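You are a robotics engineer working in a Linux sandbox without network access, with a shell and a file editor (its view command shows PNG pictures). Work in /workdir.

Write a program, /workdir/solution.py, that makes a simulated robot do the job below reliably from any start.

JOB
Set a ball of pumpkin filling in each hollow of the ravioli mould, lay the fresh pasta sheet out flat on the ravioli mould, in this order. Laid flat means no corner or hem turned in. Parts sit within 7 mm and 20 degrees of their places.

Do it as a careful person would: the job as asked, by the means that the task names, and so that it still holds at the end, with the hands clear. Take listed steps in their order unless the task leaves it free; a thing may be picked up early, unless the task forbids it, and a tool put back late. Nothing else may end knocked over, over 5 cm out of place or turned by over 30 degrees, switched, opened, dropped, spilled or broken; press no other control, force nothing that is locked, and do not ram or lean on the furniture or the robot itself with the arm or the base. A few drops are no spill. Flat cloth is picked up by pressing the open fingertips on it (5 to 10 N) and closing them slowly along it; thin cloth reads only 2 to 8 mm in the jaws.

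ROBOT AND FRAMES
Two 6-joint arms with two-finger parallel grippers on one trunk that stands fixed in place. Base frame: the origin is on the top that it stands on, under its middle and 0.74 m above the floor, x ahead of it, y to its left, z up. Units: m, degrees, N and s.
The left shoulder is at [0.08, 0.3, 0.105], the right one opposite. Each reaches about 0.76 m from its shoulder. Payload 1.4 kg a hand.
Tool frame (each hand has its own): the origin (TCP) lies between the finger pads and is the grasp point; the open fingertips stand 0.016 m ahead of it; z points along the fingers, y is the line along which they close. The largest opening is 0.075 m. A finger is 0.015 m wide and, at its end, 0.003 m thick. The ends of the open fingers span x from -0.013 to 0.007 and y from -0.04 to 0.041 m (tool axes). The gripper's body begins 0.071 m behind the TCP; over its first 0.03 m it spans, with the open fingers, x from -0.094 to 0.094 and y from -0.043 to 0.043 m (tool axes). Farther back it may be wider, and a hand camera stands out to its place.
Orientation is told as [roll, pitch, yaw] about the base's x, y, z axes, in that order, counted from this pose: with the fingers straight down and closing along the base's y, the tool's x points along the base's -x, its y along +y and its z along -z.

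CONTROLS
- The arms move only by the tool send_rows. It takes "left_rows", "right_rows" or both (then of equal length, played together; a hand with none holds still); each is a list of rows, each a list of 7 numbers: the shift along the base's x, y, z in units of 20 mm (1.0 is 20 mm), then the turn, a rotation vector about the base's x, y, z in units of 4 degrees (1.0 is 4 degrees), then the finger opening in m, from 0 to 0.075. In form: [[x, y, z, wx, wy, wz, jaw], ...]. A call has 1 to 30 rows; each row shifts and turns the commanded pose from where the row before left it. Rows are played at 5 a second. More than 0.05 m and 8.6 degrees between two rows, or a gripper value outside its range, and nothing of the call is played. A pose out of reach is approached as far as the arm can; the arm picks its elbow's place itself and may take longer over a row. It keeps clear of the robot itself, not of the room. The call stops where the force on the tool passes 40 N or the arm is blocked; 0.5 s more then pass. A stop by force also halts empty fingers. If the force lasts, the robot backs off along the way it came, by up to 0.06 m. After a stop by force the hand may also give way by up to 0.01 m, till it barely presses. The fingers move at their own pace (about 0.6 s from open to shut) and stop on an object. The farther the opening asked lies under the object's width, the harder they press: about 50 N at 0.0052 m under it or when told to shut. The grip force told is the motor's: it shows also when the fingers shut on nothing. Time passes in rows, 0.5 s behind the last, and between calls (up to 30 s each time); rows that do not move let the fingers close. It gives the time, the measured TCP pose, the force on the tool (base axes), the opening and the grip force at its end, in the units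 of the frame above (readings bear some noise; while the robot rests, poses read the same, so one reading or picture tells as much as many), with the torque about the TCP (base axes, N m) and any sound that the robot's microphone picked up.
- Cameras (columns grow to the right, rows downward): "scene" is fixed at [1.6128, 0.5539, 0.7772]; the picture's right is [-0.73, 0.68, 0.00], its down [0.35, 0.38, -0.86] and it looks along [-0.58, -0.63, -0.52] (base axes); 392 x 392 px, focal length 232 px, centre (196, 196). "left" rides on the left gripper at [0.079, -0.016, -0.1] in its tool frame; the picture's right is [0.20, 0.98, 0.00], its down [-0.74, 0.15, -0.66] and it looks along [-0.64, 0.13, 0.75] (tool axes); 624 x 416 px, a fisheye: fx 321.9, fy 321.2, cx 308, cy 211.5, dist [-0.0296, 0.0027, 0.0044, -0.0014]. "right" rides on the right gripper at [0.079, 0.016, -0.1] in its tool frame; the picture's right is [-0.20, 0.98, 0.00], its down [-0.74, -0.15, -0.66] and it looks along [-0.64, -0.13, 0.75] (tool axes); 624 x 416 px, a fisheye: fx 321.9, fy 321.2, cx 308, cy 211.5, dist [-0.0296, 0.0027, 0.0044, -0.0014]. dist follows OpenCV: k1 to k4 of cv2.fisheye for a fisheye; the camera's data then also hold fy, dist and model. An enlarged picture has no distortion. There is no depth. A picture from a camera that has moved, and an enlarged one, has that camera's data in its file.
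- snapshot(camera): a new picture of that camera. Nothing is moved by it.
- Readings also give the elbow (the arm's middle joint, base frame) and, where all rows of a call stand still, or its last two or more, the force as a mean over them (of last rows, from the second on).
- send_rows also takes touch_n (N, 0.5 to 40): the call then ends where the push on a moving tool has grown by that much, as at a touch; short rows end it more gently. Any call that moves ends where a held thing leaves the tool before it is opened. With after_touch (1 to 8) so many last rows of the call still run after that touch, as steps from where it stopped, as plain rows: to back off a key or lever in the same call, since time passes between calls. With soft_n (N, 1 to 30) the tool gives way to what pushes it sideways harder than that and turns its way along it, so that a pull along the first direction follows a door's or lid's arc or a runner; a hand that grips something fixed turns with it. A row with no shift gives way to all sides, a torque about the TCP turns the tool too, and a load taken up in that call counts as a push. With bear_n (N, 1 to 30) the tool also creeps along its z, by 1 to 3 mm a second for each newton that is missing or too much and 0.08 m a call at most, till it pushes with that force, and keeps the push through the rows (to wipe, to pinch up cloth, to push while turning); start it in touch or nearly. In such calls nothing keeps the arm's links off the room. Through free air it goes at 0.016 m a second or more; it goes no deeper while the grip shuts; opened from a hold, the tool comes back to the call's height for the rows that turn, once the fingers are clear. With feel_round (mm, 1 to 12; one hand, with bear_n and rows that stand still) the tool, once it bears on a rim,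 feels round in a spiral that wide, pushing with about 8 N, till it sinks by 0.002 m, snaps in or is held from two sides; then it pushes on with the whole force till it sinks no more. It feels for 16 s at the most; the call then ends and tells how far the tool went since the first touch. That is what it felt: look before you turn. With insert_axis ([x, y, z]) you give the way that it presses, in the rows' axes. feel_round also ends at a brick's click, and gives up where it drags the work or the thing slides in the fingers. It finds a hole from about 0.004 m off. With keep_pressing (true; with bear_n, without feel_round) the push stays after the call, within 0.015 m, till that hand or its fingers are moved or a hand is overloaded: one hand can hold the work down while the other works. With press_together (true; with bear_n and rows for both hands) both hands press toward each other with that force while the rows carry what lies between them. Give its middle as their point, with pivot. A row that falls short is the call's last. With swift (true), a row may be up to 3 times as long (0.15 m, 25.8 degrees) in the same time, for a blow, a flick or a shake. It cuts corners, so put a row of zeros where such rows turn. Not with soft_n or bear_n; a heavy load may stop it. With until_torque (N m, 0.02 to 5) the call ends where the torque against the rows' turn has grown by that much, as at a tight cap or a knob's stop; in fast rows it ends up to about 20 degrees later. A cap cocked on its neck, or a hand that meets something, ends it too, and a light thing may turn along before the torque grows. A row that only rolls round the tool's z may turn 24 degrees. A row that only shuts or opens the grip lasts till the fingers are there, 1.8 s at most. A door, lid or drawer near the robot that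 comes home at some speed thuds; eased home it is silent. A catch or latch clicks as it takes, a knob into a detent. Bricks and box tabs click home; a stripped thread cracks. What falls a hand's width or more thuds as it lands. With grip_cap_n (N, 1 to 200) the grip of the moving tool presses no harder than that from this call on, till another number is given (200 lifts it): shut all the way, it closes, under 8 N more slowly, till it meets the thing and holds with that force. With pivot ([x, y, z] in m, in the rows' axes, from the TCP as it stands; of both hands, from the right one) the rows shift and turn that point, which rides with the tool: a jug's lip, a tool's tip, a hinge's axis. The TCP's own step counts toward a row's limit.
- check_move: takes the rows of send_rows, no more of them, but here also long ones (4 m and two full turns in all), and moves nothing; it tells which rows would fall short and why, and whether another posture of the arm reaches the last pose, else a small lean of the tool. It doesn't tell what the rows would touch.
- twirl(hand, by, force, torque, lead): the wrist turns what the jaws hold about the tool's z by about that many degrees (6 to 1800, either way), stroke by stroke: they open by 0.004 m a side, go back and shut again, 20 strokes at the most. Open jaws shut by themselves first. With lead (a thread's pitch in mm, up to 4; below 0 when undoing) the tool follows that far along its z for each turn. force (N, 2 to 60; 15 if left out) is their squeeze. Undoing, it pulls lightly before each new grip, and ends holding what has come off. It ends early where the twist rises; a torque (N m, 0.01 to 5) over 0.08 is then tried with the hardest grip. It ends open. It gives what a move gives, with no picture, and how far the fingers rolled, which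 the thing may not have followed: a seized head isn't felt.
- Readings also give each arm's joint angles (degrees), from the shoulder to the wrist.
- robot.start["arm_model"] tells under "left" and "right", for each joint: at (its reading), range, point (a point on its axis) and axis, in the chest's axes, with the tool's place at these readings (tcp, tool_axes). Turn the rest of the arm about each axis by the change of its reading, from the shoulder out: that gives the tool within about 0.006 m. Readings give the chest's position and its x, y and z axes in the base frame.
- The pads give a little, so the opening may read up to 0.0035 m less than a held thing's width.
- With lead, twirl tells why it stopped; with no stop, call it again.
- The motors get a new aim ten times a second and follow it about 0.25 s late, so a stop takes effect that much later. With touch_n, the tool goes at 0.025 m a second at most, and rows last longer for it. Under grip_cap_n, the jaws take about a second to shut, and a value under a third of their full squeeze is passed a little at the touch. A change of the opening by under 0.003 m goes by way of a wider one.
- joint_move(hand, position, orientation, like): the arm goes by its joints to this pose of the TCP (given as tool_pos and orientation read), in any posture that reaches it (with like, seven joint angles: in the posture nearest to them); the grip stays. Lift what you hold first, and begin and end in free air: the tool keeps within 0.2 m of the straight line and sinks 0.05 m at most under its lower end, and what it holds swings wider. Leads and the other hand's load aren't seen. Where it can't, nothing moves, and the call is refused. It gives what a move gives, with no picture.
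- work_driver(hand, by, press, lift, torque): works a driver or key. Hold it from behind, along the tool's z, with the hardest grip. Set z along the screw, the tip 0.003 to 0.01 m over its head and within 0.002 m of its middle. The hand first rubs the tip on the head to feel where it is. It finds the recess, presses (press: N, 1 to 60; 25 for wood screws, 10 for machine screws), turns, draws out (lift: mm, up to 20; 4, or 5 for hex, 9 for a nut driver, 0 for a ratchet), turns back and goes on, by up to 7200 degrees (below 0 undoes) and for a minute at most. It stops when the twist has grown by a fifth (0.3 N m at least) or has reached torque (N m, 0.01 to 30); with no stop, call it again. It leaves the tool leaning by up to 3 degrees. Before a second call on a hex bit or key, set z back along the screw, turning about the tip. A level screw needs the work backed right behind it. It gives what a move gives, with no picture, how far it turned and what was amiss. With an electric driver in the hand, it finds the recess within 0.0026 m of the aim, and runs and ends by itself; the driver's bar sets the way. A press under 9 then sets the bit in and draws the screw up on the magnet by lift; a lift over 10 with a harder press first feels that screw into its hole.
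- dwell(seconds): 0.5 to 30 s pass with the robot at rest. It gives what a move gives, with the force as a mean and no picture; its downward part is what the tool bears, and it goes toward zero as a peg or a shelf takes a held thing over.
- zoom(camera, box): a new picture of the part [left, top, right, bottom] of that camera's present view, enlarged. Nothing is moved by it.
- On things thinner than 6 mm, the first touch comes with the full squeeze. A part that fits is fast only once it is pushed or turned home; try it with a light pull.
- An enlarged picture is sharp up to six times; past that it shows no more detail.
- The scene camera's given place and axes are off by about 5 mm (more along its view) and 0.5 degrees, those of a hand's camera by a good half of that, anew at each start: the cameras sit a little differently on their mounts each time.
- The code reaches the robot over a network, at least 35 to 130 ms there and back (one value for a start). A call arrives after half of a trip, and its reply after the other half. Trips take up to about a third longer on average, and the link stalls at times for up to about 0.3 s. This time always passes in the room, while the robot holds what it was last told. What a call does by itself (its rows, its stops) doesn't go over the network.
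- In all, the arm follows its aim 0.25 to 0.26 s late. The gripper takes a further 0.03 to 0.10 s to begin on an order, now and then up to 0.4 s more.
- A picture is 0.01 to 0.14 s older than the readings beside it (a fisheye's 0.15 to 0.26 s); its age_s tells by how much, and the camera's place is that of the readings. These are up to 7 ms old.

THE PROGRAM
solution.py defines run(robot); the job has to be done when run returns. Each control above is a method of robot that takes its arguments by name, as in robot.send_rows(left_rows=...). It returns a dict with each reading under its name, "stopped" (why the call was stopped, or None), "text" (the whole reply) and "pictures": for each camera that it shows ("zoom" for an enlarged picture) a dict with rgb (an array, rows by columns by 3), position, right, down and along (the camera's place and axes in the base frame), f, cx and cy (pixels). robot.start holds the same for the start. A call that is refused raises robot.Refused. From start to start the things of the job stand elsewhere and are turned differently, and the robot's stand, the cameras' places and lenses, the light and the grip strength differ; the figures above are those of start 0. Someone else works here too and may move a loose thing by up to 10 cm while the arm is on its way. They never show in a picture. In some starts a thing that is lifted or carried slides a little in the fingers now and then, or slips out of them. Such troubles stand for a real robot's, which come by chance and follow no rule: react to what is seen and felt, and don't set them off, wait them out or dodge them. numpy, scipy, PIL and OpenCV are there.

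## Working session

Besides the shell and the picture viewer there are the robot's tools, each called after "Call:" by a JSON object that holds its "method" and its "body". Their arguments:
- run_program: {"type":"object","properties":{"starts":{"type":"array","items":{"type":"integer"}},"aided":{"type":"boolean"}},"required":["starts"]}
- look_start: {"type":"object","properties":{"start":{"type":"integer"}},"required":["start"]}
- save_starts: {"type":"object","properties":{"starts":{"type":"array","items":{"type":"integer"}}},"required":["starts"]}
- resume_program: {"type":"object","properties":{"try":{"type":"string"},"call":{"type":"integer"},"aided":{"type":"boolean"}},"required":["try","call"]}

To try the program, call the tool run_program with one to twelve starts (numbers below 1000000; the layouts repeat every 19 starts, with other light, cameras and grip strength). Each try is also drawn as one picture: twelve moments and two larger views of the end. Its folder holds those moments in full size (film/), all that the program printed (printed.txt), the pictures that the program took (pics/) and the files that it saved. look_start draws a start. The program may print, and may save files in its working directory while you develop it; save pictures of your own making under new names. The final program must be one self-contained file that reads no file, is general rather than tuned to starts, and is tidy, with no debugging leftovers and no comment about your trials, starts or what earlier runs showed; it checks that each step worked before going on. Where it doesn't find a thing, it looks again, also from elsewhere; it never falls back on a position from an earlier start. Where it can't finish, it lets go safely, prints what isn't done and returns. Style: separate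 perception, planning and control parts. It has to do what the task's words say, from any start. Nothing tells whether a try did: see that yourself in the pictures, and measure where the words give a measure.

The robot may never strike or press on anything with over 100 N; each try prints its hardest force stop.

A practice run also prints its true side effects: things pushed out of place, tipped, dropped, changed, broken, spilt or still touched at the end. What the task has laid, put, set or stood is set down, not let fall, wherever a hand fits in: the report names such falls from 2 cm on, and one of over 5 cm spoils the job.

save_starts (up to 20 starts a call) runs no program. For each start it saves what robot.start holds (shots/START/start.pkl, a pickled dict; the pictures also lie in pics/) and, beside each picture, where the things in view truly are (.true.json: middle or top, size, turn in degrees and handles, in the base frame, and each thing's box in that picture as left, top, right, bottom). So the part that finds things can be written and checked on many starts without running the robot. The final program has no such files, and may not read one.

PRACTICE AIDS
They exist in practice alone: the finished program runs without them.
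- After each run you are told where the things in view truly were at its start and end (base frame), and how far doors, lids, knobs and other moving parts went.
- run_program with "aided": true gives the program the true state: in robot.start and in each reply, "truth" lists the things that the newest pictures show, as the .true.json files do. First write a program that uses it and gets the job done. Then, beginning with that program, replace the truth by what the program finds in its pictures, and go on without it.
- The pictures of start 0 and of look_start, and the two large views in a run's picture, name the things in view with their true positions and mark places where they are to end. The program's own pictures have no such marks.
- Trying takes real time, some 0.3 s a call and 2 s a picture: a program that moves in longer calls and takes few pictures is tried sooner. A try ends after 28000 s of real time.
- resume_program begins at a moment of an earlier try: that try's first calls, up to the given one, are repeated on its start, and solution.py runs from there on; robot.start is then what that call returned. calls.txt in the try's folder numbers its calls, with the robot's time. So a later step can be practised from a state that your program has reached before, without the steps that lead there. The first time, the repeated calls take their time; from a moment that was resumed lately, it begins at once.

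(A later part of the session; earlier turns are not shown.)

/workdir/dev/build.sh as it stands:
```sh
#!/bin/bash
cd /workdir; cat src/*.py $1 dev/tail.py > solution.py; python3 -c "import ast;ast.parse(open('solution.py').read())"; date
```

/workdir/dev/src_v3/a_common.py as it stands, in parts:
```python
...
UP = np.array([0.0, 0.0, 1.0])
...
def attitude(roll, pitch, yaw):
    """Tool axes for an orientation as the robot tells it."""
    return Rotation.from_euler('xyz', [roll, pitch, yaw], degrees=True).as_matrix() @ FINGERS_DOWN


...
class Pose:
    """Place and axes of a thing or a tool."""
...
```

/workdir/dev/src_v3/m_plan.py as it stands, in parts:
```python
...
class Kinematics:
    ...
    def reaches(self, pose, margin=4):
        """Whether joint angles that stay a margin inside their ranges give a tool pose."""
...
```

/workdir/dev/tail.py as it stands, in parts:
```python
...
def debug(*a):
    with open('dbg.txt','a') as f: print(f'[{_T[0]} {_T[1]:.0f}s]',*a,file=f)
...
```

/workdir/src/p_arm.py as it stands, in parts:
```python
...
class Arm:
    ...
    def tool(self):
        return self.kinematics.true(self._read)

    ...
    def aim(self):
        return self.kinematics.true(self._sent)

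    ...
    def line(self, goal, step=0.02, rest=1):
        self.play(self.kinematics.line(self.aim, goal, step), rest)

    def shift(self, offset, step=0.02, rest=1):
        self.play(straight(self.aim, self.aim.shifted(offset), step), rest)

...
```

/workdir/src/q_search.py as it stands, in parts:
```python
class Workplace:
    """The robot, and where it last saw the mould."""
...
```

```bash
cd /workdir && cat src/e_sheet.py; cat runs/035_start18/dbg.txt | cut -c1-260 | grep -v " put " | tail -70
```

```text
# -------------------------------------------------------- sheet and board

@dataclass
class Support:
    """A raised level top that the sheet can lie on."""
    pose: Pose
    half: np.ndarray

    def overhang(self, points):
        return outside(self.pose.local(points), self.half)

    def outward(self, points):
        local = self.pose.local(points)
        beyond = np.sign(local) * np.maximum(np.abs(local) - np.r_[self.half, np.inf], 0)
        return unit(beyond + [1e-9, 0, 0]) @ self.pose.R.T


def drape(points, supports):
    """Where points of a flat sheet come to lie when it hangs from its supports down to the table."""
    overhangs = [0.0, 0.015, 0.025, 0.032, 0.043, 0.06]
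    sag = [0.0, 0.02, 0.18, 0.43, 0.93, 1.0]
    pull = [0.0, 0.0, 0.0005, 0.002, 0.006, 0.007]
    result = points * [1, 1, 0]
    for support in supports:
        overhang = support.overhang(points)
        hung = points - support.outward(points) * np.interp(overhang, overhangs, pull)[:, None]
        hung[:, 2] = SHEET_THICKNESS + support.pose.p[2] * (1 - np.interp(overhang, overhangs, sag))
        result = np.where(hung[:, 2:] > result[:, 2:], hung, result)
    return result


def tints(view):
    """How red and how yellow each pixel is, whatever its brightness."""
    red, green, blue = np.moveaxis(np.log(cv2.GaussianBlur(view.rgb, (0, 0), 0.9) + 4), -1, 0)
    return red - green, green - blue


def dough_image(view):
    """High on pasta, lower on the table and lowest on the board and the filling."""
    redness, yellowness = tints(view)
    too_red = np.clip(redness - 0.25, 0, np.where(yellowness > 0.55, 0.18, 0.08))
    return (np.minimum(yellowness, 0.55) - 2.5 * too_red).astype(np.float32)


def board_mask(view):
    redness, yellowness = tints(view)
    green = view.rgb[..., 1]
    wood = (redness > 0.25) & (yellowness < 0.55) & (green > 14) & (green < 0.7 * np.percentile(green, 90))
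    return ndimage.binary_closing(ndimage.binary_opening(wood, iterations=2), iterations=2)


def band_mean(values, seen, centre, half, yaw, cell):
    """Mean of the seen values in a turned rectangle beside each cell of a map, and the share that is seen."""
    steps = np.arange(-int(0.15 / cell), int(0.15 / cell) + 1) * cell
    cells = np.dstack([*np.meshgrid(steps, steps), np.zeros((len(steps),) * 2)]) @ about_z(yaw)
    return window_mean(values, seen, outside(cells[..., :2] - centre, half) < 0)


def sheet_guesses(view, dough, centre, half, yaws, count):
    """Flat poses at which a map shows a patch of dough of the sheet's size, best first."""
    cell, band = 0.005, 0.009
    points, _, seen = view.from_above(centre, half + 0.14, 0.02, cell)
    values = view.read(view.project(points), dough)[0]
    scores = []
    for yaw in yaws:
        core, core_seen = band_mean(values, seen, np.zeros(2), SHEET - 0.01, yaw, cell)
        score = np.where((core_seen > 0.4) & (core > 0.24), 0.0, -1.0)
        for normal in np.array([[1, 0], [-1, 0], [0, 1], [0, -1]]):
            size = np.where(normal, band, SHEET - 0.005)
            (inner, inner_seen), (outer, outer_seen) = (
                band_mean(values, seen, normal * (SHEET + side * (band + 0.004)), size, yaw, cell) for side in (-1, 1))
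            step = np.minimum(inner, core + 0.02) - outer
            score += np.where(np.minimum(inner_seen, outer_seen) > 0.3, np.clip(step, -0.05, 0.14), 0.03)
        scores.append(score)
    return best_poses(np.array(scores), yaws, points, centre, half, 0.2, count)


def fit_sheet(view, dough, pose, supports, focus=None, height_spread=0.01):
    """Refine a sheet's flat pose on its outline, above all near a focus.

    The camera's height may be off by about height_spread, which the sheet's apparent size tells.
    Gives the pose, its support, and the view from the camera's height so found.
    """
    model, outward = rectangle_outline(SHEET, 0.004)
    sides = (outward @ [1, 2, 0]).astype(int)
    scale, given = view.focal[0] / np.linalg.norm(pose.p - view.camera.p), view.camera.p[2]
    for reach in (0.018, 0.011, 0.006, 0.004):
        flat = pose.world(model)
        points = drape(flat, supports)
        pixels, normals = image_normals(view, points, outward @ pose.R.T)
        found, strength = find_edges(view, pixels, normals, max(2, round(reach * scale)), -dough)
        overhang = np.min([support.overhang(flat) for support in supports], 0)
        facing = ((outward @ pose.R.T) * (view.camera.p - points)).sum(1) > 0
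        trust = np.interp(overhang, [0.012, 0.028], [1, 0]) * np.where(facing, 0.6, 0.85) + np.where(facing, 0.4, 0.15)
        if focus is not None:
            trust *= 0.1 + 1 / (1 + (np.linalg.norm((flat - focus)[:, :2], axis=1) / 0.085) ** 6)
        good = strength > 0.015
        if good.sum() < 25:
            return pose, 0.0, view
        rays = view.rays(found)
        hit = view.on_level(found, points[:, 2]) + flat - points
        weight = trust * np.clip(-rays[:, 2], 0.2, 1) * good

        def misses(step, start=pose):
            moved = hit - rays * step[3] / np.minimum(rays[:, 2:], -0.1)
            return ((start.slid(step).local(moved) - model) * outward).sum(1)

        def residuals(step, lift=view.camera.p[2] - given):
            return np.r_[misses(step) * weight, 0.05 * step[:2], 0.005 * step[2],
                         np.full(4, (lift + step[3]) * 0.001 / height_spread)]

        fit = least_squares(residuals, np.zeros(4), loss='cauchy', f_scale=0.1 * reach + 0.0003,
                            x_scale=[0.001, 0.001, 0.01, 0.002])
        pose, view = pose.slid(fit.x), view.raised(fit.x[3])
    agrees = good & (np.abs(misses(fit.x)) * np.clip(-rays[:, 2], 0.2, 1) < 0.0035)
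    seen = view.read(pixels[None])[1][0]
    if focus is not None:
        return pose, float(np.average(agrees, weights=seen * trust ** 2 + 1e-6)), view
    shares = [agrees[seen & (sides == side)].mean() for side in np.unique(sides) if (seen & (sides == side)).sum() > 7]
    return pose, float(np.mean(shares + [0.3] * (4 - len(shares)))), view


def fit_board(view, sheet, near=None, anywhere=False):
    """The top of the block of the board under or beside a sheet, or None, and the share of its silhouette that fits."""
    wood = board_mask(view) & (view.usable > 0)
    rows, columns = np.indices(wood.shape)
    pixels = np.dstack([columns, rows]).astype(float)
    middle = sheet.p if anywhere else near.p
    distance = np.linalg.norm((view.on_level(pixels, 0.015) - middle)[..., :2], axis=-1)
    labels, count = ndimage.label(wood & (distance < 0.26))
    wood = np.isin(labels, [k for k in range(1, count + 1)
                            if distance[labels == k].min() < 0.13 and (labels == k).sum() > 30])
    border = wood & ~ndimage.binary_erosion(wood)
    if border.sum() < 40:
        return None, 0.0
    every = max(1, border.sum() // 350)
    hidden = ndimage.binary_dilation(view.usable == 0, iterations=4, border_value=1)
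    hidden |= view.covered_by(sheet.world(grid(SHEET + 0.008, 0.004)))
    free = ~hidden[border][::every]
    crossings = [(view.on_level(pixels[border][::every], z), half)
                 for z, half in ((0.0, PLATE), (PLATE_TOP, PLATE), (BLOCK_TOP - 0.001, BLOCK))]
    if free.sum() < 20:
        return None, 0.0

    def misses(step, start):
        board = start.slid(step)
        beyond = np.min([outside(board.local(points), half) for points, half in crossings], 0)
        return np.where(free, beyond, np.maximum(beyond, 0))

    centre = at_height((crossings[1][0].mean(0) + sheet.p) / 2, BLOCK_TOP)
    starts = [near] * (near is not None) + [Pose(centre, about_z(yaw)) for yaw in range(0, 180, 20)] * anywhere
    fits = []
    for board in starts:
        for tolerance in (0.01, 0.002):
            fit = least_squares(misses, np.zeros(3), loss='soft_l1' if tolerance > 0.005 else 'cauchy',
                                f_scale=tolerance, x_scale=[0.001, 0.001, 0.01], args=(board,), max_nfev=30)
            board = board.slid(fit.x)
        fits.append((fit.cost, np.mean(np.abs(fit.fun[free]) < 0.005), board))
    _, agreeing, board = min(fits, key=lambda fit: fit[0])
    return board, agreeing


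def find_sheet(view, centre, half, mould, last_board=None):
    """The flat pose of a sheet that is not on the mould, with its board's pose or None; None if there is no sheet."""
    view = view.without(view.covered_by(mould.world(grid(MOULD, 0.005))))
    dough = dough_image(view)
    results = []
    for guess in sheet_guesses(view, dough, centre, half, np.arange(0, 180, 7.5), 3):
        sheet, board, seen_from = fit_sheet(view, dough, guess, [Support(guess, SHEET + 0.1)])[0], last_board, view
        for least in (0.35, 0.6):
            board, agreeing = fit_board(seen_from, sheet, board, least < 0.5 or board is None)
            board = board if agreeing > least else None
            sheet, support, seen_from = fit_sheet(view, dough, sheet, supports_of(board, mould))
        results.append((support + 0.15 * agreeing, sheet, board))
        if support > 0.75 and board is not None:
            break
    support, sheet, board = max(results, key=lambda result: result[0], default=(0, None, None))
    return (sheet, board) if support > 0.62 else None


def supports_of(board, mould):
    return [Support(mould, MOULD)] + ([] if board is None else [Support(board, BLOCK)])

[374 335s]    hem [ 0.9 -1.9  0. ] -1.3 0.94
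[374 335s] touch -11.0 [62.6  4.6 20.6] 2.0
[375 344s] ! ['stops so far: 8, the hardest at 55 N'] [0.5891, 0.2526, 0.0553]
[376 345s] ! ['stops so far: 8, the hardest at 55 N'] [0.5892, 0.2526, 0.0553]
[377 347s] ! ['stops so far: 8, the hardest at 55 N'] [0.5889, 0.2539, 0.0778]
[378 347s] pinched 2.7
[379 352s] ! ['stops so far: 8, the hardest at 55 N'] [0.5429, 0.1435, 0.1803]
[380 352s] entry TRUE [-148,2,71] [[-115,63,116],[-154,64,-20],[-157,-62,-14],[-107,-46,125]] 0.19 top 0.164 2.7
[381 352s]    mould at entry [-10.9   1.5   0. ] 0.2
[381 352s] rocks [8, -11, -20, -28, -28, -24, -12]
[382 359s] ! ['stops so far: 8, the hardest at 55 N'] [0.3762, 0.0573, 0.0948]
[383 361s] ! ['stops so far: 8, the hardest at 55 N'] [0.3621, 0.0515, 0.0721]
[384 362s] ! ['stops so far: 8, the hardest at 55 N'] [0.362, 0.0515, 0.0721]
[384 362s] end [56.6  1.4 23.6] 2.9
[386 365s] ! ['stops so far: 8, the hardest at 55 N'] [0.3633, 0.0511, 0.0731]
[388 366s] ! ['stops so far: 8, the hardest at 55 N'] [0.3639, 0.0517, 0.1003]
[390 369s] ! ['stops so far: 8, the hardest at 55 N'] [0.3936, 0.1027, 0.151]
[392 369s] laid [13.9  1.8] 3 235 TRUE [13,0,8] [[98,61,1],[-82,60,5],[-71,-66,1],[103,-49,-2]] 0.92 top 0.053 1,-1,z21,t0 0,-1,z21,t0
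[394 372s] ! ['stops so far: 8, the hardest at 55 N'] [0.4642, 0.1035, 0.0853]
[395 373s] ! ['stops so far: 8, the hardest at 55 N'] [0.4639, 0.1036, 0.0696]
[395 373s] nudge [-61.6   0.    0. ] [-13.9  -0.   -0. ] [-64.5   1.7  20.8]
[396 375s] ! ['stops so far: 8, the hardest at 55 N'] [0.4747, 0.1085, 0.0681]
[397 376s] ! ['stops so far: 8, the hardest at 55 N'] [0.4772, 0.1105, 0.0682]
[397 376s] nudged [-79.5   1.7  19.4]
[398 377s] ! ['stops so far: 8, the hardest at 55 N'] [0.4803, 0.1099, 0.1033]
[400 380s] ! ['stops so far: 8, the hardest at 55 N'] [0.3923, 0.1004, 0.1509]
[402 380s] laid [13.8  1.7] 3 218 TRUE [13,0,8] [[98,61,1],[-82,60,5],[-71,-66,1],[103,-49,-2]] 0.92 top 0.053 1,-1,z21,t0 0,-1,z21,t0
[404 383s] ! ['stops so far: 8, the hardest at 55 N'] [0.4614, 0.1034, 0.0817]
[405 384s] ! ['stops so far: 8, the hardest at 55 N'] [0.4628, 0.1035, 0.068]
[405 384s] nudge [-61.7   0.    0. ] [-13.8  -0.   -0. ] [-63.5   1.3  19.2]
[406 386s] ! ['stops so far: 8, the hardest at 55 N'] [0.4745, 0.108, 0.069]
[406 386s] nudged [-76.    2.7  20.2]
[407 387s] ! ['stops so far: 8, the hardest at 55 N'] [0.4765, 0.107, 0.1036]
[409 390s] ! ['stops so far: 8, the hardest at 55 N'] [0.3937, 0.1021, 0.1495]
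[411 390s] laid [12.9  1.3] 3 210 TRUE [13,0,8] [[98,61,1],[-82,60,5],[-71,-66,1],[103,-49,-2]] 0.92 top 0.053 1,-1,z21,t0 0,-1,z21,t0
[413 393s] ! ['stops so far: 8, the hardest at 55 N'] [0.4648, 0.1053, 0.0833]
[414 395s] ! ['stops so far: 8, the hardest at 55 N'] [0.465, 0.1031, 0.0691]
[414 395s] nudge [-62.6   0.    0. ] [-12.9  -0.   -0. ] [-65.3   2.6  20.3]
[415 396s] ! ['stops so far: 8, the hardest at 55 N'] [0.4756, 0.1083, 0.0689]
[415 396s] nudged [-77.1   2.9  20.1]
[416 398s] ! ['stops so far: 8, the hardest at 55 N'] [0.4793, 0.1072, 0.104]
[418 400s] ! ['stops so far: 8, the hardest at 55 N'] [0.3954, 0.1018, 0.1498]
[420 400s] laid [12.7  1. ] 3 216 TRUE [13,0,8] [[98,61,1],[-82,61,5],[-71,-66,1],[103,-49,-2]] 0.92 top 0.053 1,-1,z21,t0 0,-1,z21,t0
[422 403s] ! ['stops so far: 8, the hardest at 55 N'] [0.4646, 0.1038, 0.0837]
[423 405s] ! ['stops so far: 8, the hardest at 55 N'] [0.4644, 0.1038, 0.0685]
[423 405s] nudge [-62.8   0.    0. ] [-12.7  -0.   -0. ] [-65.    1.8  19.7]
[424 406s] ! ['stops so far: 8, the hardest at 55 N'] [0.4745, 0.108, 0.0687]
[425 407s] ! ['stops so far: 8, the hardest at 55 N'] [0.4761, 0.1095, 0.0679]
[425 407s] nudged [-78.1   2.1  19.1]
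[426 409s] ! ['stops so far: 8, the hardest at 55 N'] [0.4798, 0.1086, 0.1044]
[428 411s] ! ['stops so far: 8, the hardest at 55 N'] [0.3938, 0.0998, 0.1507]
[430 411s] laid [12.5  0.8] 3 252 TRUE [13,0,8] [[98,61,1],[-82,61,5],[-71,-66,1],[103,-49,-2]] 0.92 top 0.053 1,-1,z21,t0 0,-1,z21,t0
[432 415s] ! ['stops so far: 8, the hardest at 55 N'] [0.4655, 0.102, 0.0846]
[433 416s] ! ['stops so far: 8, the hardest at 55 N'] [0.4646, 0.1026, 0.0683]
[433 416s] nudge [-63.   0.   0.] [-12.5  -0.   -0. ] [-64.7   2.9  19.5]
[434 417s] ! ['stops so far: 8, the hardest at 55 N'] [0.4753, 0.1081, 0.0669]
[434 417s] nudged [-76.7   3.   18.1]
[435 419s] ! ['stops so far: 8, the hardest at 55 N'] [0.4786, 0.1064, 0.1022]
[437 421s] ! ['stops so far: 8, the hardest at 55 N'] [0.3933, 0.1008, 0.1523]
[439 421s] laid [12.7  0.5] 4 206 TRUE [13,0,8] [[98,61,1],[-82,61,5],[-71,-66,1],[103,-49,-2]] 0.92 top 0.053 1,-1,z21,t0 0,-1,z21,t0
[441 425s] ! ['stops so far: 8, the hardest at 55 N'] [0.4643, 0.1007, 0.0862]
[442 426s] ! ['stops so far: 8, the hardest at 55 N'] [0.4634, 0.1037, 0.0692]
[442 426s] nudge [-62.8   0.    0. ] [-12.7  -0.   -0. ] [-64.1   1.4  20.4]
[443 428s] ! ['stops so far: 8, the hardest at 55 N'] [0.4751, 0.1077, 0.0692]
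[443 428s] nudged [-76.4   3.2  20.4]
[444 429s] ! ['stops so far: 8, the hardest at 55 N'] [0.4786, 0.1051, 0.1044]
[446 432s] ! ['stops so far: 8, the hardest at 55 N'] [0.3937, 0.1028, 0.1494]
[448 432s] laid [13.2  0.5] 4 224 TRUE [13,0,8] [[98,61,1],[-82,61,5],[-71,-66,1],[103,-49,-2]] 0.92 top 0.053 1,-1,z21,t0 0,-1,z21,t0
[450 438s] ! ['stops so far: 8, the hardest at 55 N'] [0.154, 0.5526, 0.1499]
[452 439s] ! ['stops so far: 8, the hardest at 55 N'] [0.154, 0.5526, 0.1498]
```

```bash
cd /workdir && grep -v "stops so far" runs/035_start18/dbg.txt | cut -c1-330 | grep -v " put " | head -60; head -c 1500 runs/035_start18/calls.txt; ls runs/035_start18
```

```text
[7 8s] survey left [408.4  70.9  26. ] 23.8
[265 179s] survey left [410.4  70.1  27.3] 23.6
[265 179s] inspect [1 1 1 1 0 1] [1 1 1 1 0 1] 1,-1,z21,t0 -1,-2,z21,t0 0,-1,z21,t0 1,1,z21,t0 -1,-1,z21,t0 -0,1,z21,t0
[269 184s] sheet [601.9 288.5] -135.4 footing 0 TRUE [598,286,26] -133.8 h
[271 190s] interrupted stopped in row 11 (left hand): the force on the tool passed its limit at 55 N (the readings are from after the stop); the commanded pose is now the measured one
[275 194s] sheet [598.1 288.3] -135.4 footing -1 TRUE [598,286,26] -133.8 h
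[277 200s] interrupted stopped in row 18 (left hand): the force on the tool passed its limit at 47 N (the readings are from after the stop); the commanded pose is now the measured one
[281 206s] sheet [602.6 283.7] -138.6 footing -2 TRUE [599,283,26] -135.7 h
[288 219s] slide [28.  8.] True [-0.4  3.1 13.2]
[291 224s] interrupted stopped in row 4 (left hand): the force on the tool passed its limit at 40 N (the readings are from after the stop); the commanded pose is now the measured one
[297 232s] interrupted stopped in row 19 (left hand): the force on the tool passed its limit at 40 N (the readings are from after the stop); the commanded pose is now the measured one
[300 235s] sheet [616.5 287. ] -145.7 footing -3 TRUE [612,288,26] -140.6 h
[309 248s] slide [20. -4.] True [ 0.1 -0.3 10.2]
[315 258s] sheet [634.1 287.2] -138.2 footing 8 TRUE [622,284,26] -133.9 h
[321 270s] slide [8. 8.] True [ 2.  -0.1 16.6]
[326 279s] sheet [634.5 285.6] -140.2 footing 8 TRUE [625,284,26] -135.8 h
[334 293s] slide [8. 8.] True [ 3.8  1.3 12.1]
[339 298s] interrupted stopped in row 1 (left hand): the force on the tool passed its limit at 40 N (the readings are from after the stop); the commanded pose is now the measured one
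[346 304s] interrupted stopped in row 10 (left hand): the force on the tool passed its limit at 40 N (the readings are from after the stop); the commanded pose is now the measured one
[349 309s] interrupted stopped in row 14 (left hand): the force on the tool passed its limit at 40 N (the readings are from after the stop); the commanded pose is now the measured one
[353 312s] sheet [643.2 285.6] -145.2 footing 19 TRUE [635,286,25] -140.8 h
[354 312s] hold left 1 -24 [8, 0, 0, 0, 0, 0, 0]
[360 322s] lane [408.8  69.5  34.2] -152.8 skew -3.7 [-4.3  0.3 -1. ]
[363 324s] survey left [409.6  70.   26. ] -156.2
[366 328s]    hem [0.1 0.6 0. ] -0.3 0.95
[374 335s]    hem [ 0.9 -1.9  0. ] -1.3 0.94
[374 335s] touch -11.0 [62.6  4.6 20.6] 2.0
[378 347s] pinched 2.7
[380 352s] entry TRUE [-148,2,71] [[-115,63,116],[-154,64,-20],[-157,-62,-14],[-107,-46,125]] 0.19 top 0.164 2.7
[381 352s]    mould at entry [-10.9   1.5   0. ] 0.2
[381 352s] rocks [8, -11, -20, -28, -28, -24, -12]
[384 362s] end [56.6  1.4 23.6] 2.9
[392 369s] laid [13.9  1.8] 3 235 TRUE [13,0,8] [[98,61,1],[-82,60,5],[-71,-66,1],[103,-49,-2]] 0.92 top 0.053 1,-1,z21,t0 0,-1,z21,t0
[395 373s] nudge [-61.6   0.    0. ] [-13.9  -0.   -0. ] [-64.5   1.7  20.8]
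[397 376s] nudged [-79.5   1.7  19.4]
[402 380s] laid [13.8  1.7] 3 218 TRUE [13,0,8] [[98,61,1],[-82,60,5],[-71,-66,1],[103,-49,-2]] 0.92 top 0.053 1,-1,z21,t0 0,-1,z21,t0
[405 384s] nudge [-61.7   0.    0. ] [-13.8  -0.   -0. ] [-63.5   1.3  19.2]
[406 386s] nudged [-76.    2.7  20.2]
[411 390s] laid [12.9  1.3] 3 210 TRUE [13,0,8] [[98,61,1],[-82,60,5],[-71,-66,1],[103,-49,-2]] 0.92 top 0.053 1,-1,z21,t0 0,-1,z21,t0
[414 395s] nudge [-62.6   0.    0. ] [-12.9  -0.   -0. ] [-65.3   2.6  20.3]
[415 396s] nudged [-77.1   2.9  20.1]
[420 400s] laid [12.7  1. ] 3 216 TRUE [13,0,8] [[98,61,1],[-82,61,5],[-71,-66,1],[103,-49,-2]] 0.92 top 0.053 1,-1,z21,t0 0,-1,z21,t0
[423 405s] nudge [-62.8   0.    0. ] [-12.7  -0.   -0. ] [-65.    1.8  19.7]
[425 407s] nudged [-78.1   2.1  19.1]
[430 411s] laid [12.5  0.8] 3 252 TRUE [13,0,8] [[98,61,1],[-82,61,5],[-71,-66,1],[103,-49,-2]] 0.92 top 0.053 1,-1,z21,t0 0,-1,z21,t0
[433 416s] nudge [-63.   0.   0.] [-12.5  -0.   -0. ] [-64.7   2.9  19.5]
[434 417s] nudged [-76.7   3.   18.1]
[439 421s] laid [12.7  0.5] 4 206 TRUE [13,0,8] [[98,61,1],[-82,61,5],[-71,-66,1],[103,-49,-2]] 0.92 top 0.053 1,-1,z21,t0 0,-1,z21,t0
[442 426s] nudge [-62.8   0.    0. ] [-12.7  -0.   -0. ] [-64.1   1.4  20.4]
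[443 428s] nudged [-76.4   3.2  20.4]
[448 432s] laid [13.2  0.5] 4 224 TRUE [13,0,8] [[98,61,1],[-82,61,5],[-71,-66,1],[103,-49,-2]] 0.92 top 0.053 1,-1,z21,t0 0,-1,z21,t0
1 0.1 s zoom
2 1.1 s zoom
3 1.3 s check_move
4 5.3 s send_rows
5 5.4 s check_move
6 8.2 s send_rows
7 8.2 s snapshot
8 8.7 s check_move
9 8.8 s check_move
10 8.9 s check_move
11 12.3 s send_rows
12 12.3 s snapshot
13 12.5 s check_move
14 14.3 s send_rows
15 14.4 s snapshot
16 15.9 s send_rows
17 16.0 s snapshot
18 17.3 s send_rows
19 18.3 s send_rows
20 21.6 s send_rows
21 21.6 s check_move
22 21.7 s check_move
23 25.1 s send_rows
24 25.2 s snapshot
25 26.1 s send_rows
26 27.2 s send_rows
27 28.2 s send_rows
28 29.2 s send_rows
29 30.1 s send_rows
30 30.2 s snapshot
31 31.2 s send_rows
32 32.2 s send_rows
33 33.2 s send_rows
34 34.1 s send_rows
35 34.2 s snapshot
36 35.3 s send_rows
37 35.4 s snapshot
38 36.8 s send_rows
39 37.8 s send_rows
40 37.9 s check_move
41 38.0 s check_move
42 38.1 s check_move
43 41.5 s send_rows
44 41.5 s snapshot
45 43.0 s send_rows
46 43.1 s snapshot
47 44.4 s send_rows
48 45.4 s send_rows
49 47.9 s send_rows
50 48.0 s check_move
51 48.1 s check_move
52 52.5 s send_rows
53 52.5 s snapshot
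54 54.0 s send_rows
55 55.0 s send_rows
56 56.0 s send_rows
57 56.0 s snapshot
58 57.6 s send_rows
59 58.6 s send_rows
60 58.7 s check_move
61 58.8 s check_move
62 58.9 s check_move
63 59.1 s check_move
64 59.2 s check_move
65 59.2 s check_move
66 59.4 s check_move
67 59.5 s check_move
68 59.6 s check_move
69 59.7 s check_move
70 59.8 s check_move
71 60.0 s check_move
72 60.1 s check_move
73 60.2 s check_move
74 60.3 s check_move
75 60.5 s check_move
76 60.6 s chcalls.txt
dbg.txt
film
film.png
log.pkl
pics
printed.txt
solution.py
```

```bash
cd /workdir && grep -E "^\[(2[6-9][0-9]|3[0-5][0-9]) " runs/035_start18/dbg.txt | sed -E "s/'stops so far[^']*'//" | cut -c1-200 | grep '!' | head -70
```

```text
[271 190s] ! [, 'stopped in row 11 (left hand): the force on the tool passed its limit at 55 N (the readings are from after the stop); the commanded pose is now the me'] [0.6054, 0.3142, 0.0835]
[272 191s] ! [] [0.6045, 0.3147, 0.1042]
[274 194s] ! [] [0.547, 0.3003, 0.1391]
[277 200s] ! [, 'stopped in row 18 (left hand): the force on the tool passed its limit at 47 N (the readings are from after the stop); the commanded pose is now the me'] [0.6298, 0.3233, 0.0858]
[278 202s] ! [] [0.6232, 0.3252, 0.1009]
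[280 206s] ! [] [0.5343, 0.3032, 0.1264]
[283 214s] ! [] [0.6444, 0.3469, 0.068]
[284 215s] ! [] [0.6444, 0.3468, 0.0585]
[285 216s] ! [] [0.6449, 0.3467, 0.0579]
[286 217s] ! [] [0.6452, 0.3467, 0.0571]
[287 218s] ! [] [0.6472, 0.3462, 0.0566]
[288 219s] ! [] [0.6476, 0.3464, 0.0563]
[289 221s] ! [] [0.6711, 0.349, 0.0567]
[290 222s] ! [] [0.6768, 0.3497, 0.0576]
[291 224s] ! [, 'stopped in row 4 (left hand): the force on the tool passed its limit at 40 N (the readings are from after the stop); the commanded pose is now the mea'] [0.6849, 0.3495, 0.0931]
[292 225s] ! [] [0.6834, 0.3518, 0.1198]
[297 232s] ! [, 'stopped in row 19 (left hand): the force on the tool passed its limit at 40 N (the readings are from after the stop); the commanded pose is now the me'] [0.5973, 0.3141, 0.1448]
[299 235s] ! [] [0.5419, 0.2963, 0.1337]
[302 241s] ! [] [0.6024, 0.2211, 0.0756]
[303 242s] ! [] [0.6002, 0.2212, 0.0621]
[304 243s] ! [] [0.6007, 0.2215, 0.0602]
[305 244s] ! [] [0.5996, 0.2213, 0.0573]
[306 245s] ! [] [0.6011, 0.2212, 0.0576]
[307 246s] ! [] [0.6019, 0.2211, 0.0555]
[308 247s] ! [] [0.6021, 0.2214, 0.0549]
[309 248s] ! [] [0.6018, 0.2209, 0.0543]
[310 250s] ! [] [0.6158, 0.2175, 0.0543]
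[311 251s] ! [] [0.6217, 0.2162, 0.0545]
[312 252s] ! [] [0.6231, 0.2164, 0.0821]
[314 258s] ! [] [0.5962, 0.304, 0.1462]
[317 266s] ! [] [0.6749, 0.3477, 0.0727]
[318 267s] ! [] [0.6761, 0.3474, 0.0613]
[319 268s] ! [] [0.6771, 0.3475, 0.0607]
[320 269s] ! [] [0.6776, 0.347, 0.0599]
[321 270s] ! [] [0.6801, 0.3469, 0.059]
[322 272s] ! [] [0.6863, 0.3556, 0.0587]
[323 273s] ! [] [0.686, 0.3549, 0.0856]
[325 279s] ! [] [0.592, 0.3004, 0.1455]
[328 287s] ! [] [0.6763, 0.3431, 0.0681]
[329 288s] ! [] [0.6796, 0.3437, 0.0606]
[330 289s] ! [] [0.6801, 0.3434, 0.0603]
[331 290s] ! [] [0.6826, 0.343, 0.0577]
[332 291s] ! [] [0.6837, 0.3433, 0.0561]
[333 292s] ! [] [0.6839, 0.3439, 0.0555]
[334 293s] ! [] [0.6844, 0.3449, 0.0545]
[335 294s] ! [] [0.6886, 0.3507, 0.054]
[336 295s] ! [] [0.6915, 0.3538, 0.0534]
[337 296s] ! [] [0.7, 0.3546, 0.0941]
[339 298s] ! [, 'stopped in row 1 (left hand): the force on the tool passed its limit at 40 N (the readings are from after the stop); the commanded pose is now the mea'] [0.6978, 0.3502, 0.0743]
[340 299s] ! [] [0.6963, 0.3532, 0.0993]
[346 304s] ! [, 'stopped in row 10 (left hand): the force on the tool passed its limit at 40 N (the readings are from after the stop); the commanded pose is now the me'] [0.6097, 0.3082, 0.0974]
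[347 305s] ! [] [0.6087, 0.3073, 0.1217]
[349 309s] ! [, 'stopped in row 14 (left hand): the force on the tool passed its limit at 40 N (the readings are from after the stop); the commanded pose is now the me'] [0.6075, 0.3026, 0.1298]
[350 310s] ! [, 'stopped in row 1 (left hand): the force on the tool passed its limit at 40 N (the readings are from after the stop); the commanded pose is now the mea'] [0.6016, 0.3025, 0.1111]
[352 312s] ! [] [0.5688, 0.3018, 0.1379]
[356 318s] ! [] [0.4662, 0.1019, 0.0797]
[359 322s] ! [] [0.3563, 0.0559, 0.0793]
```

View /workdir/runs/035_start18/film.png

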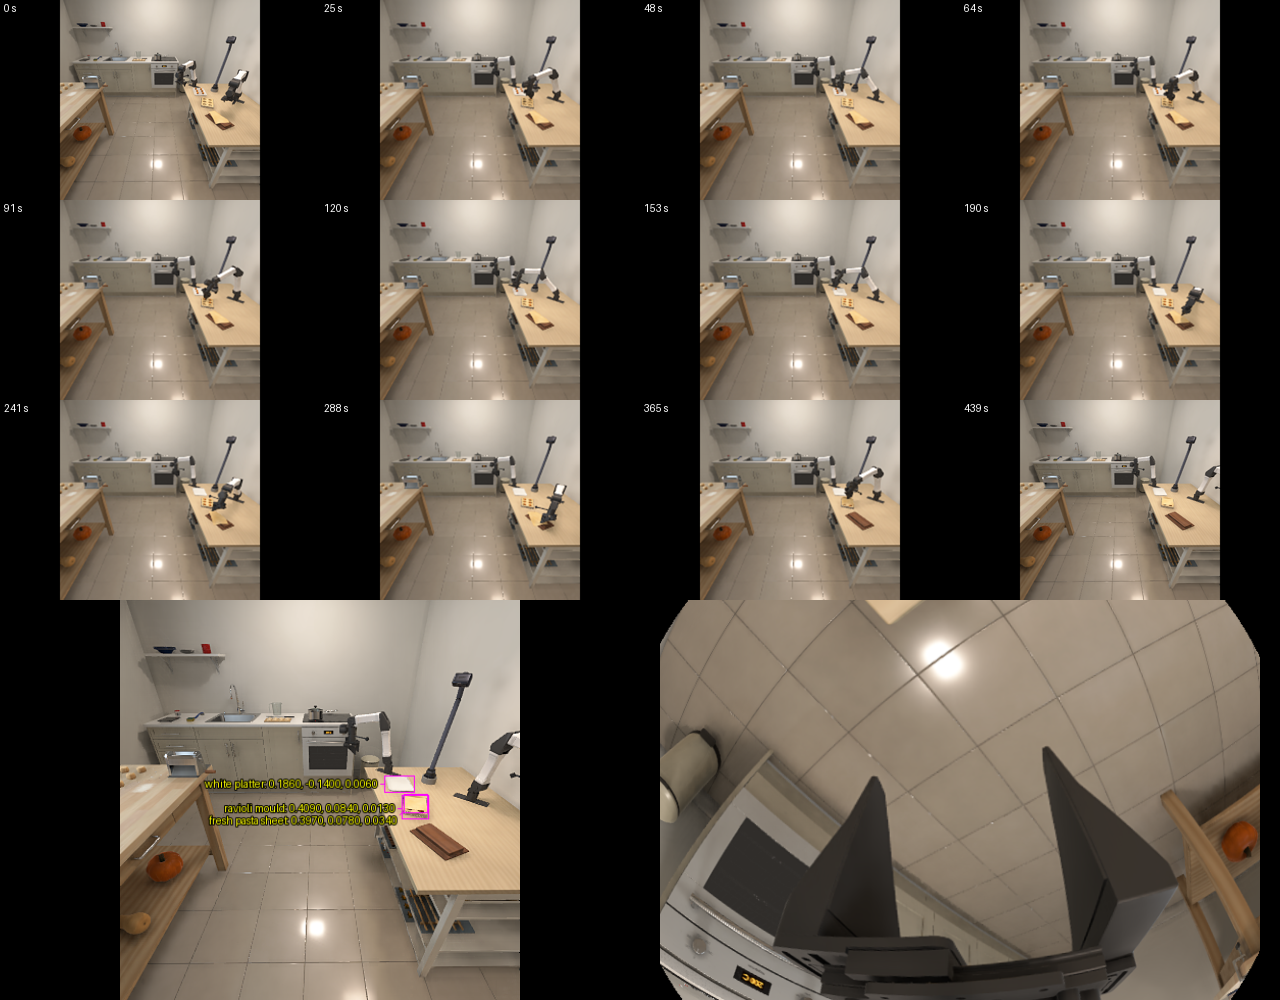

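```bash
cd /workdir && cat > dev/xf.py <<'EOF'
def experiment(robot):
    place=Workplace(robot)
    arm=place.arms[0];k=arm.kinematics;arm.jaw=0.0
    def note(tag):
        j=robot.last['left_joint angles']
        debug(tag,'lag',(arm.tool.p-arm.aim.p)*1000,'F',arm.force,'elbow',j[3],'sh',j[1],'wr',j[4])
    for x in (0.3,0.42,0.5):
        arm.line(Pose(np.array([x,0.3,0.15]),attitude(0,0,0)));note(f'x{x}')
        for i in range(3):
            arm.shift(-0.015*UP,0.005);note('  down')
        for i in range(2):
            arm.shift(0.015*UP,0.005);note('  up')
    arm.line(Pose(np.array([0.5,0.3,0.12]),attitude(0,-20,0)));note('lean')
    for x in np.arange(0.54,0.68,0.015):
        p=Pose(np.array([x,0.3,0.12]),attitude(0,-20,0))
        if not k.reaches(p,2): break
        try: arm.line(p);note(f'x{x:.3f}')
        except Interrupted as e: debug('stop',e)
    for x in np.arange(x-0.025,0.52,-0.015):
        try: arm.line(Pose(np.array([x,0.3,0.12]),attitude(0,-20,0)));note(f'x{x:.3f}')
        except Interrupted as e: debug('stop',e)
EOF
dev/build.sh dev/xf.py
```

```text
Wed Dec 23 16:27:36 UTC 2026
```

Call:
{"method": "run_program", "body": {"starts": [18,4,11], "aided": true}}

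```text
start 18: the program crashed; ended at 11 s after 7 calls; force stops 0; side effects: none; picture: runs/036_start18/film.png
truly, at the start (base frame, m): ravioli mould middle [0.409, 0.084, 0.013], turned 26.0 degrees; pumpkin filling ball middle [0.261, -0.126, 0.018], turned -123.0 degrees; fresh pasta sheet middle [0.598, 0.286, 0.026], its own corners [[0.577, 0.175, 0.017], [0.707, 0.308, 0.013], [0.617, 0.396, 0.029], [0.494, 0.265, 0.001]], 99% lying open; ravioli mould top [0.409, 0.084, 0.026], turned 26.0 degrees; pasta board middle [0.619, 0.306, 0.014], turned 68.0 degrees; white platter middle [0.186, -0.14, 0.006], turned 39.0 degrees
truly, at the end (base frame, m): ravioli mould middle [0.409, 0.084, 0.013], turned 26.0 degrees; pumpkin filling ball middle [0.261, -0.126, 0.018], turned -123.0 degrees; fresh pasta sheet middle [0.598, 0.286, 0.026], its own corners [[0.577, 0.175, 0.017], [0.707, 0.308, 0.013], [0.617, 0.396, 0.029], [0.494, 0.265, 0.001]], 99% lying open; ravioli mould top [0.409, 0.084, 0.026], turned 26.0 degrees; pasta board middle [0.619, 0.306, 0.014], turned 68.0 degrees; white platter middle [0.186, -0.14, 0.006], turned 39.0 degrees
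CRASH Interrupted('out of reach') [('run', 1837), ('experiment', 1791), ('line', 1126), ('play', 1122), ('_send', 1109)]

start 4: the program crashed; ended at 11 s after 7 calls; force stops 0; side effects: none; picture: runs/036_start4/film.png
truly, at the start (base frame, m): ravioli mould middle [0.391, 0.091, 0.013], turned 53.0 degrees; pumpkin filling ball middle [0.254, -0.114, 0.018], turned -119.0 degrees; fresh pasta sheet middle [0.597, 0.287, 0.025], its own corners [[0.572, 0.177, 0.009], [0.704, 0.313, 0.001], [0.617, 0.396, 0.029], [0.487, 0.266, 0.029]], 99% lying open; ravioli mould top [0.391, 0.091, 0.026], turned 53.0 degrees; pasta board middle [0.569, 0.286, 0.014], turned 49.0 degrees; white platter middle [0.18, -0.133, 0.006], turned 43.0 degrees
truly, at the end (base frame, m): ravioli mould middle [0.391, 0.091, 0.013], turned 53.0 degrees; pumpkin filling ball middle [0.254, -0.114, 0.018], turned -119.0 degrees; fresh pasta sheet middle [0.597, 0.287, 0.025], its own corners [[0.572, 0.177, 0.009], [0.704, 0.313, 0.001], [0.617, 0.396, 0.029], [0.487, 0.266, 0.029]], 99% lying open; ravioli mould top [0.391, 0.091, 0.026], turned 53.0 degrees; pasta board middle [0.569, 0.286, 0.014], turned 49.0 degrees; white platter middle [0.18, -0.133, 0.006], turned 43.0 degrees
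CRASH Interrupted('out of reach') [('run', 1837), ('experiment', 1791), ('line', 1126), ('play', 1122), ('_send', 1109)]

start 11: the program crashed; ended at 11 s after 7 calls; force stops 0; side effects: none; picture: runs/036_start11/film.png
truly, at the start (base frame, m): ravioli mould middle [0.371, 0.086, 0.013], turned 33.0 degrees; pumpkin filling ball middle [0.253, -0.102, 0.018], turned -117.0 degrees; fresh pasta sheet middle [0.596, 0.288, 0.023], its own corners [[0.571, 0.178, 0.001], [0.705, 0.313, 0.001], [0.617, 0.396, 0.029], [0.487, 0.266, 0.026]], 99% lying open; ravioli mould top [0.371, 0.086, 0.026], turned 33.0 degrees; pasta board middle [0.597, 0.33, 0.014], turned 45.0 degrees; white platter middle [0.179, -0.124, 0.006], turned 46.0 degrees
truly, at the end (base frame, m): ravioli mould middle [0.371, 0.086, 0.013], turned 33.0 degrees; pumpkin filling ball middle [0.253, -0.102, 0.018], turned -117.0 degrees; fresh pasta sheet middle [0.596, 0.288, 0.023], its own corners [[0.571, 0.178, 0.001], [0.705, 0.313, 0.001], [0.617, 0.396, 0.029], [0.487, 0.266, 0.026]], 99% lying open; ravioli mould top [0.371, 0.086, 0.026], turned 33.0 degrees; pasta board middle [0.597, 0.33, 0.014], turned 45.0 degrees; white platter middle [0.179, -0.124, 0.006], turned 46.0 degrees
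CRASH Interrupted('out of reach') [('run', 1837), ('experiment', 1791), ('line', 1126), ('play', 1122), ('_send', 1109)]
```

```bash
cd /workdir && sed -i 's/np.array(\[x,0.3,0.15\]),attitude(0,0,0)/np.array([x,0.3,0.125]),attitude(0,-15,0)/' dev/xf.py && dev/build.sh dev/xf.py
```

```text
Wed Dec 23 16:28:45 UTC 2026
```

Call:
{"method": "run_program", "body": {"starts": [18,4,11], "aided": true}}

```text
start 18: the program ran to its end; ended at 32 s after 23 calls; force stops 0; side effects: none; picture: runs/037_start18/film.png
truly, at the start (base frame, m): ravioli mould middle [0.409, 0.084, 0.013], turned 26.0 degrees; pumpkin filling ball middle [0.261, -0.126, 0.018], turned -123.0 degrees; fresh pasta sheet middle [0.598, 0.286, 0.026], its own corners [[0.577, 0.175, 0.017], [0.707, 0.308, 0.013], [0.617, 0.396, 0.029], [0.494, 0.265, 0.001]], 99% lying open; ravioli mould top [0.409, 0.084, 0.026], turned 26.0 degrees; pasta board middle [0.619, 0.306, 0.014], turned 68.0 degrees; white platter middle [0.186, -0.14, 0.006], turned 39.0 degrees
truly, at the end (base frame, m): ravioli mould middle [0.409, 0.084, 0.013], turned 26.0 degrees; pumpkin filling ball middle [0.261, -0.126, 0.018], turned -123.0 degrees; fresh pasta sheet middle [0.598, 0.286, 0.026], its own corners [[0.577, 0.175, 0.017], [0.707, 0.308, 0.013], [0.617, 0.396, 0.029], [0.494, 0.265, 0.001]], 99% lying open; ravioli mould top [0.409, 0.084, 0.026], turned 26.0 degrees; pasta board middle [0.619, 0.306, 0.014], turned 68.0 degrees; white platter middle [0.186, -0.14, 0.006], turned 39.0 degrees

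start 4: the program ran to its end; ended at 31 s after 23 calls; force stops 0; side effects: none; picture: runs/037_start4/film.png
truly, at the start (base frame, m): ravioli mould middle [0.391, 0.091, 0.013], turned 53.0 degrees; pumpkin filling ball middle [0.254, -0.114, 0.018], turned -119.0 degrees; fresh pasta sheet middle [0.597, 0.287, 0.025], its own corners [[0.572, 0.177, 0.009], [0.704, 0.313, 0.001], [0.617, 0.396, 0.029], [0.487, 0.266, 0.029]], 99% lying open; ravioli mould top [0.391, 0.091, 0.026], turned 53.0 degrees; pasta board middle [0.569, 0.286, 0.014], turned 49.0 degrees; white platter middle [0.18, -0.133, 0.006], turned 43.0 degrees
truly, at the end (base frame, m): ravioli mould middle [0.391, 0.091, 0.013], turned 53.0 degrees; pumpkin filling ball middle [0.254, -0.114, 0.018], turned -119.0 degrees; fresh pasta sheet middle [0.597, 0.287, 0.025], its own corners [[0.572, 0.177, 0.009], [0.704, 0.313, 0.001], [0.617, 0.396, 0.029], [0.487, 0.266, 0.029]], 99% lying open; ravioli mould top [0.391, 0.091, 0.026], turned 53.0 degrees; pasta board middle [0.569, 0.286, 0.014], turned 49.0 degrees; white platter middle [0.18, -0.133, 0.006], turned 43.0 degrees

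start 11: the program ran to its end; ended at 33 s after 23 calls; force stops 0; side effects: none; picture: runs/037_start11/film.png
truly, at the start (base frame, m): ravioli mould middle [0.371, 0.086, 0.013], turned 33.0 degrees; pumpkin filling ball middle [0.253, -0.102, 0.018], turned -117.0 degrees; fresh pasta sheet middle [0.596, 0.288, 0.023], its own corners [[0.571, 0.178, 0.001], [0.705, 0.313, 0.001], [0.617, 0.396, 0.029], [0.487, 0.266, 0.026]], 99% lying open; ravioli mould top [0.371, 0.086, 0.026], turned 33.0 degrees; pasta board middle [0.597, 0.33, 0.014], turned 45.0 degrees; white platter middle [0.179, -0.124, 0.006], turned 46.0 degrees
truly, at the end (base frame, m): ravioli mould middle [0.371, 0.086, 0.013], turned 33.0 degrees; pumpkin filling ball middle [0.253, -0.102, 0.018], turned -117.0 degrees; fresh pasta sheet middle [0.596, 0.288, 0.023], its own corners [[0.571, 0.178, 0.001], [0.705, 0.313, 0.001], [0.617, 0.396, 0.029], [0.487, 0.266, 0.026]], 99% lying open; ravioli mould top [0.371, 0.086, 0.026], turned 33.0 degrees; pasta board middle [0.597, 0.33, 0.014], turned 45.0 degrees; white platter middle [0.179, -0.124, 0.006], turned 46.0 degrees
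```

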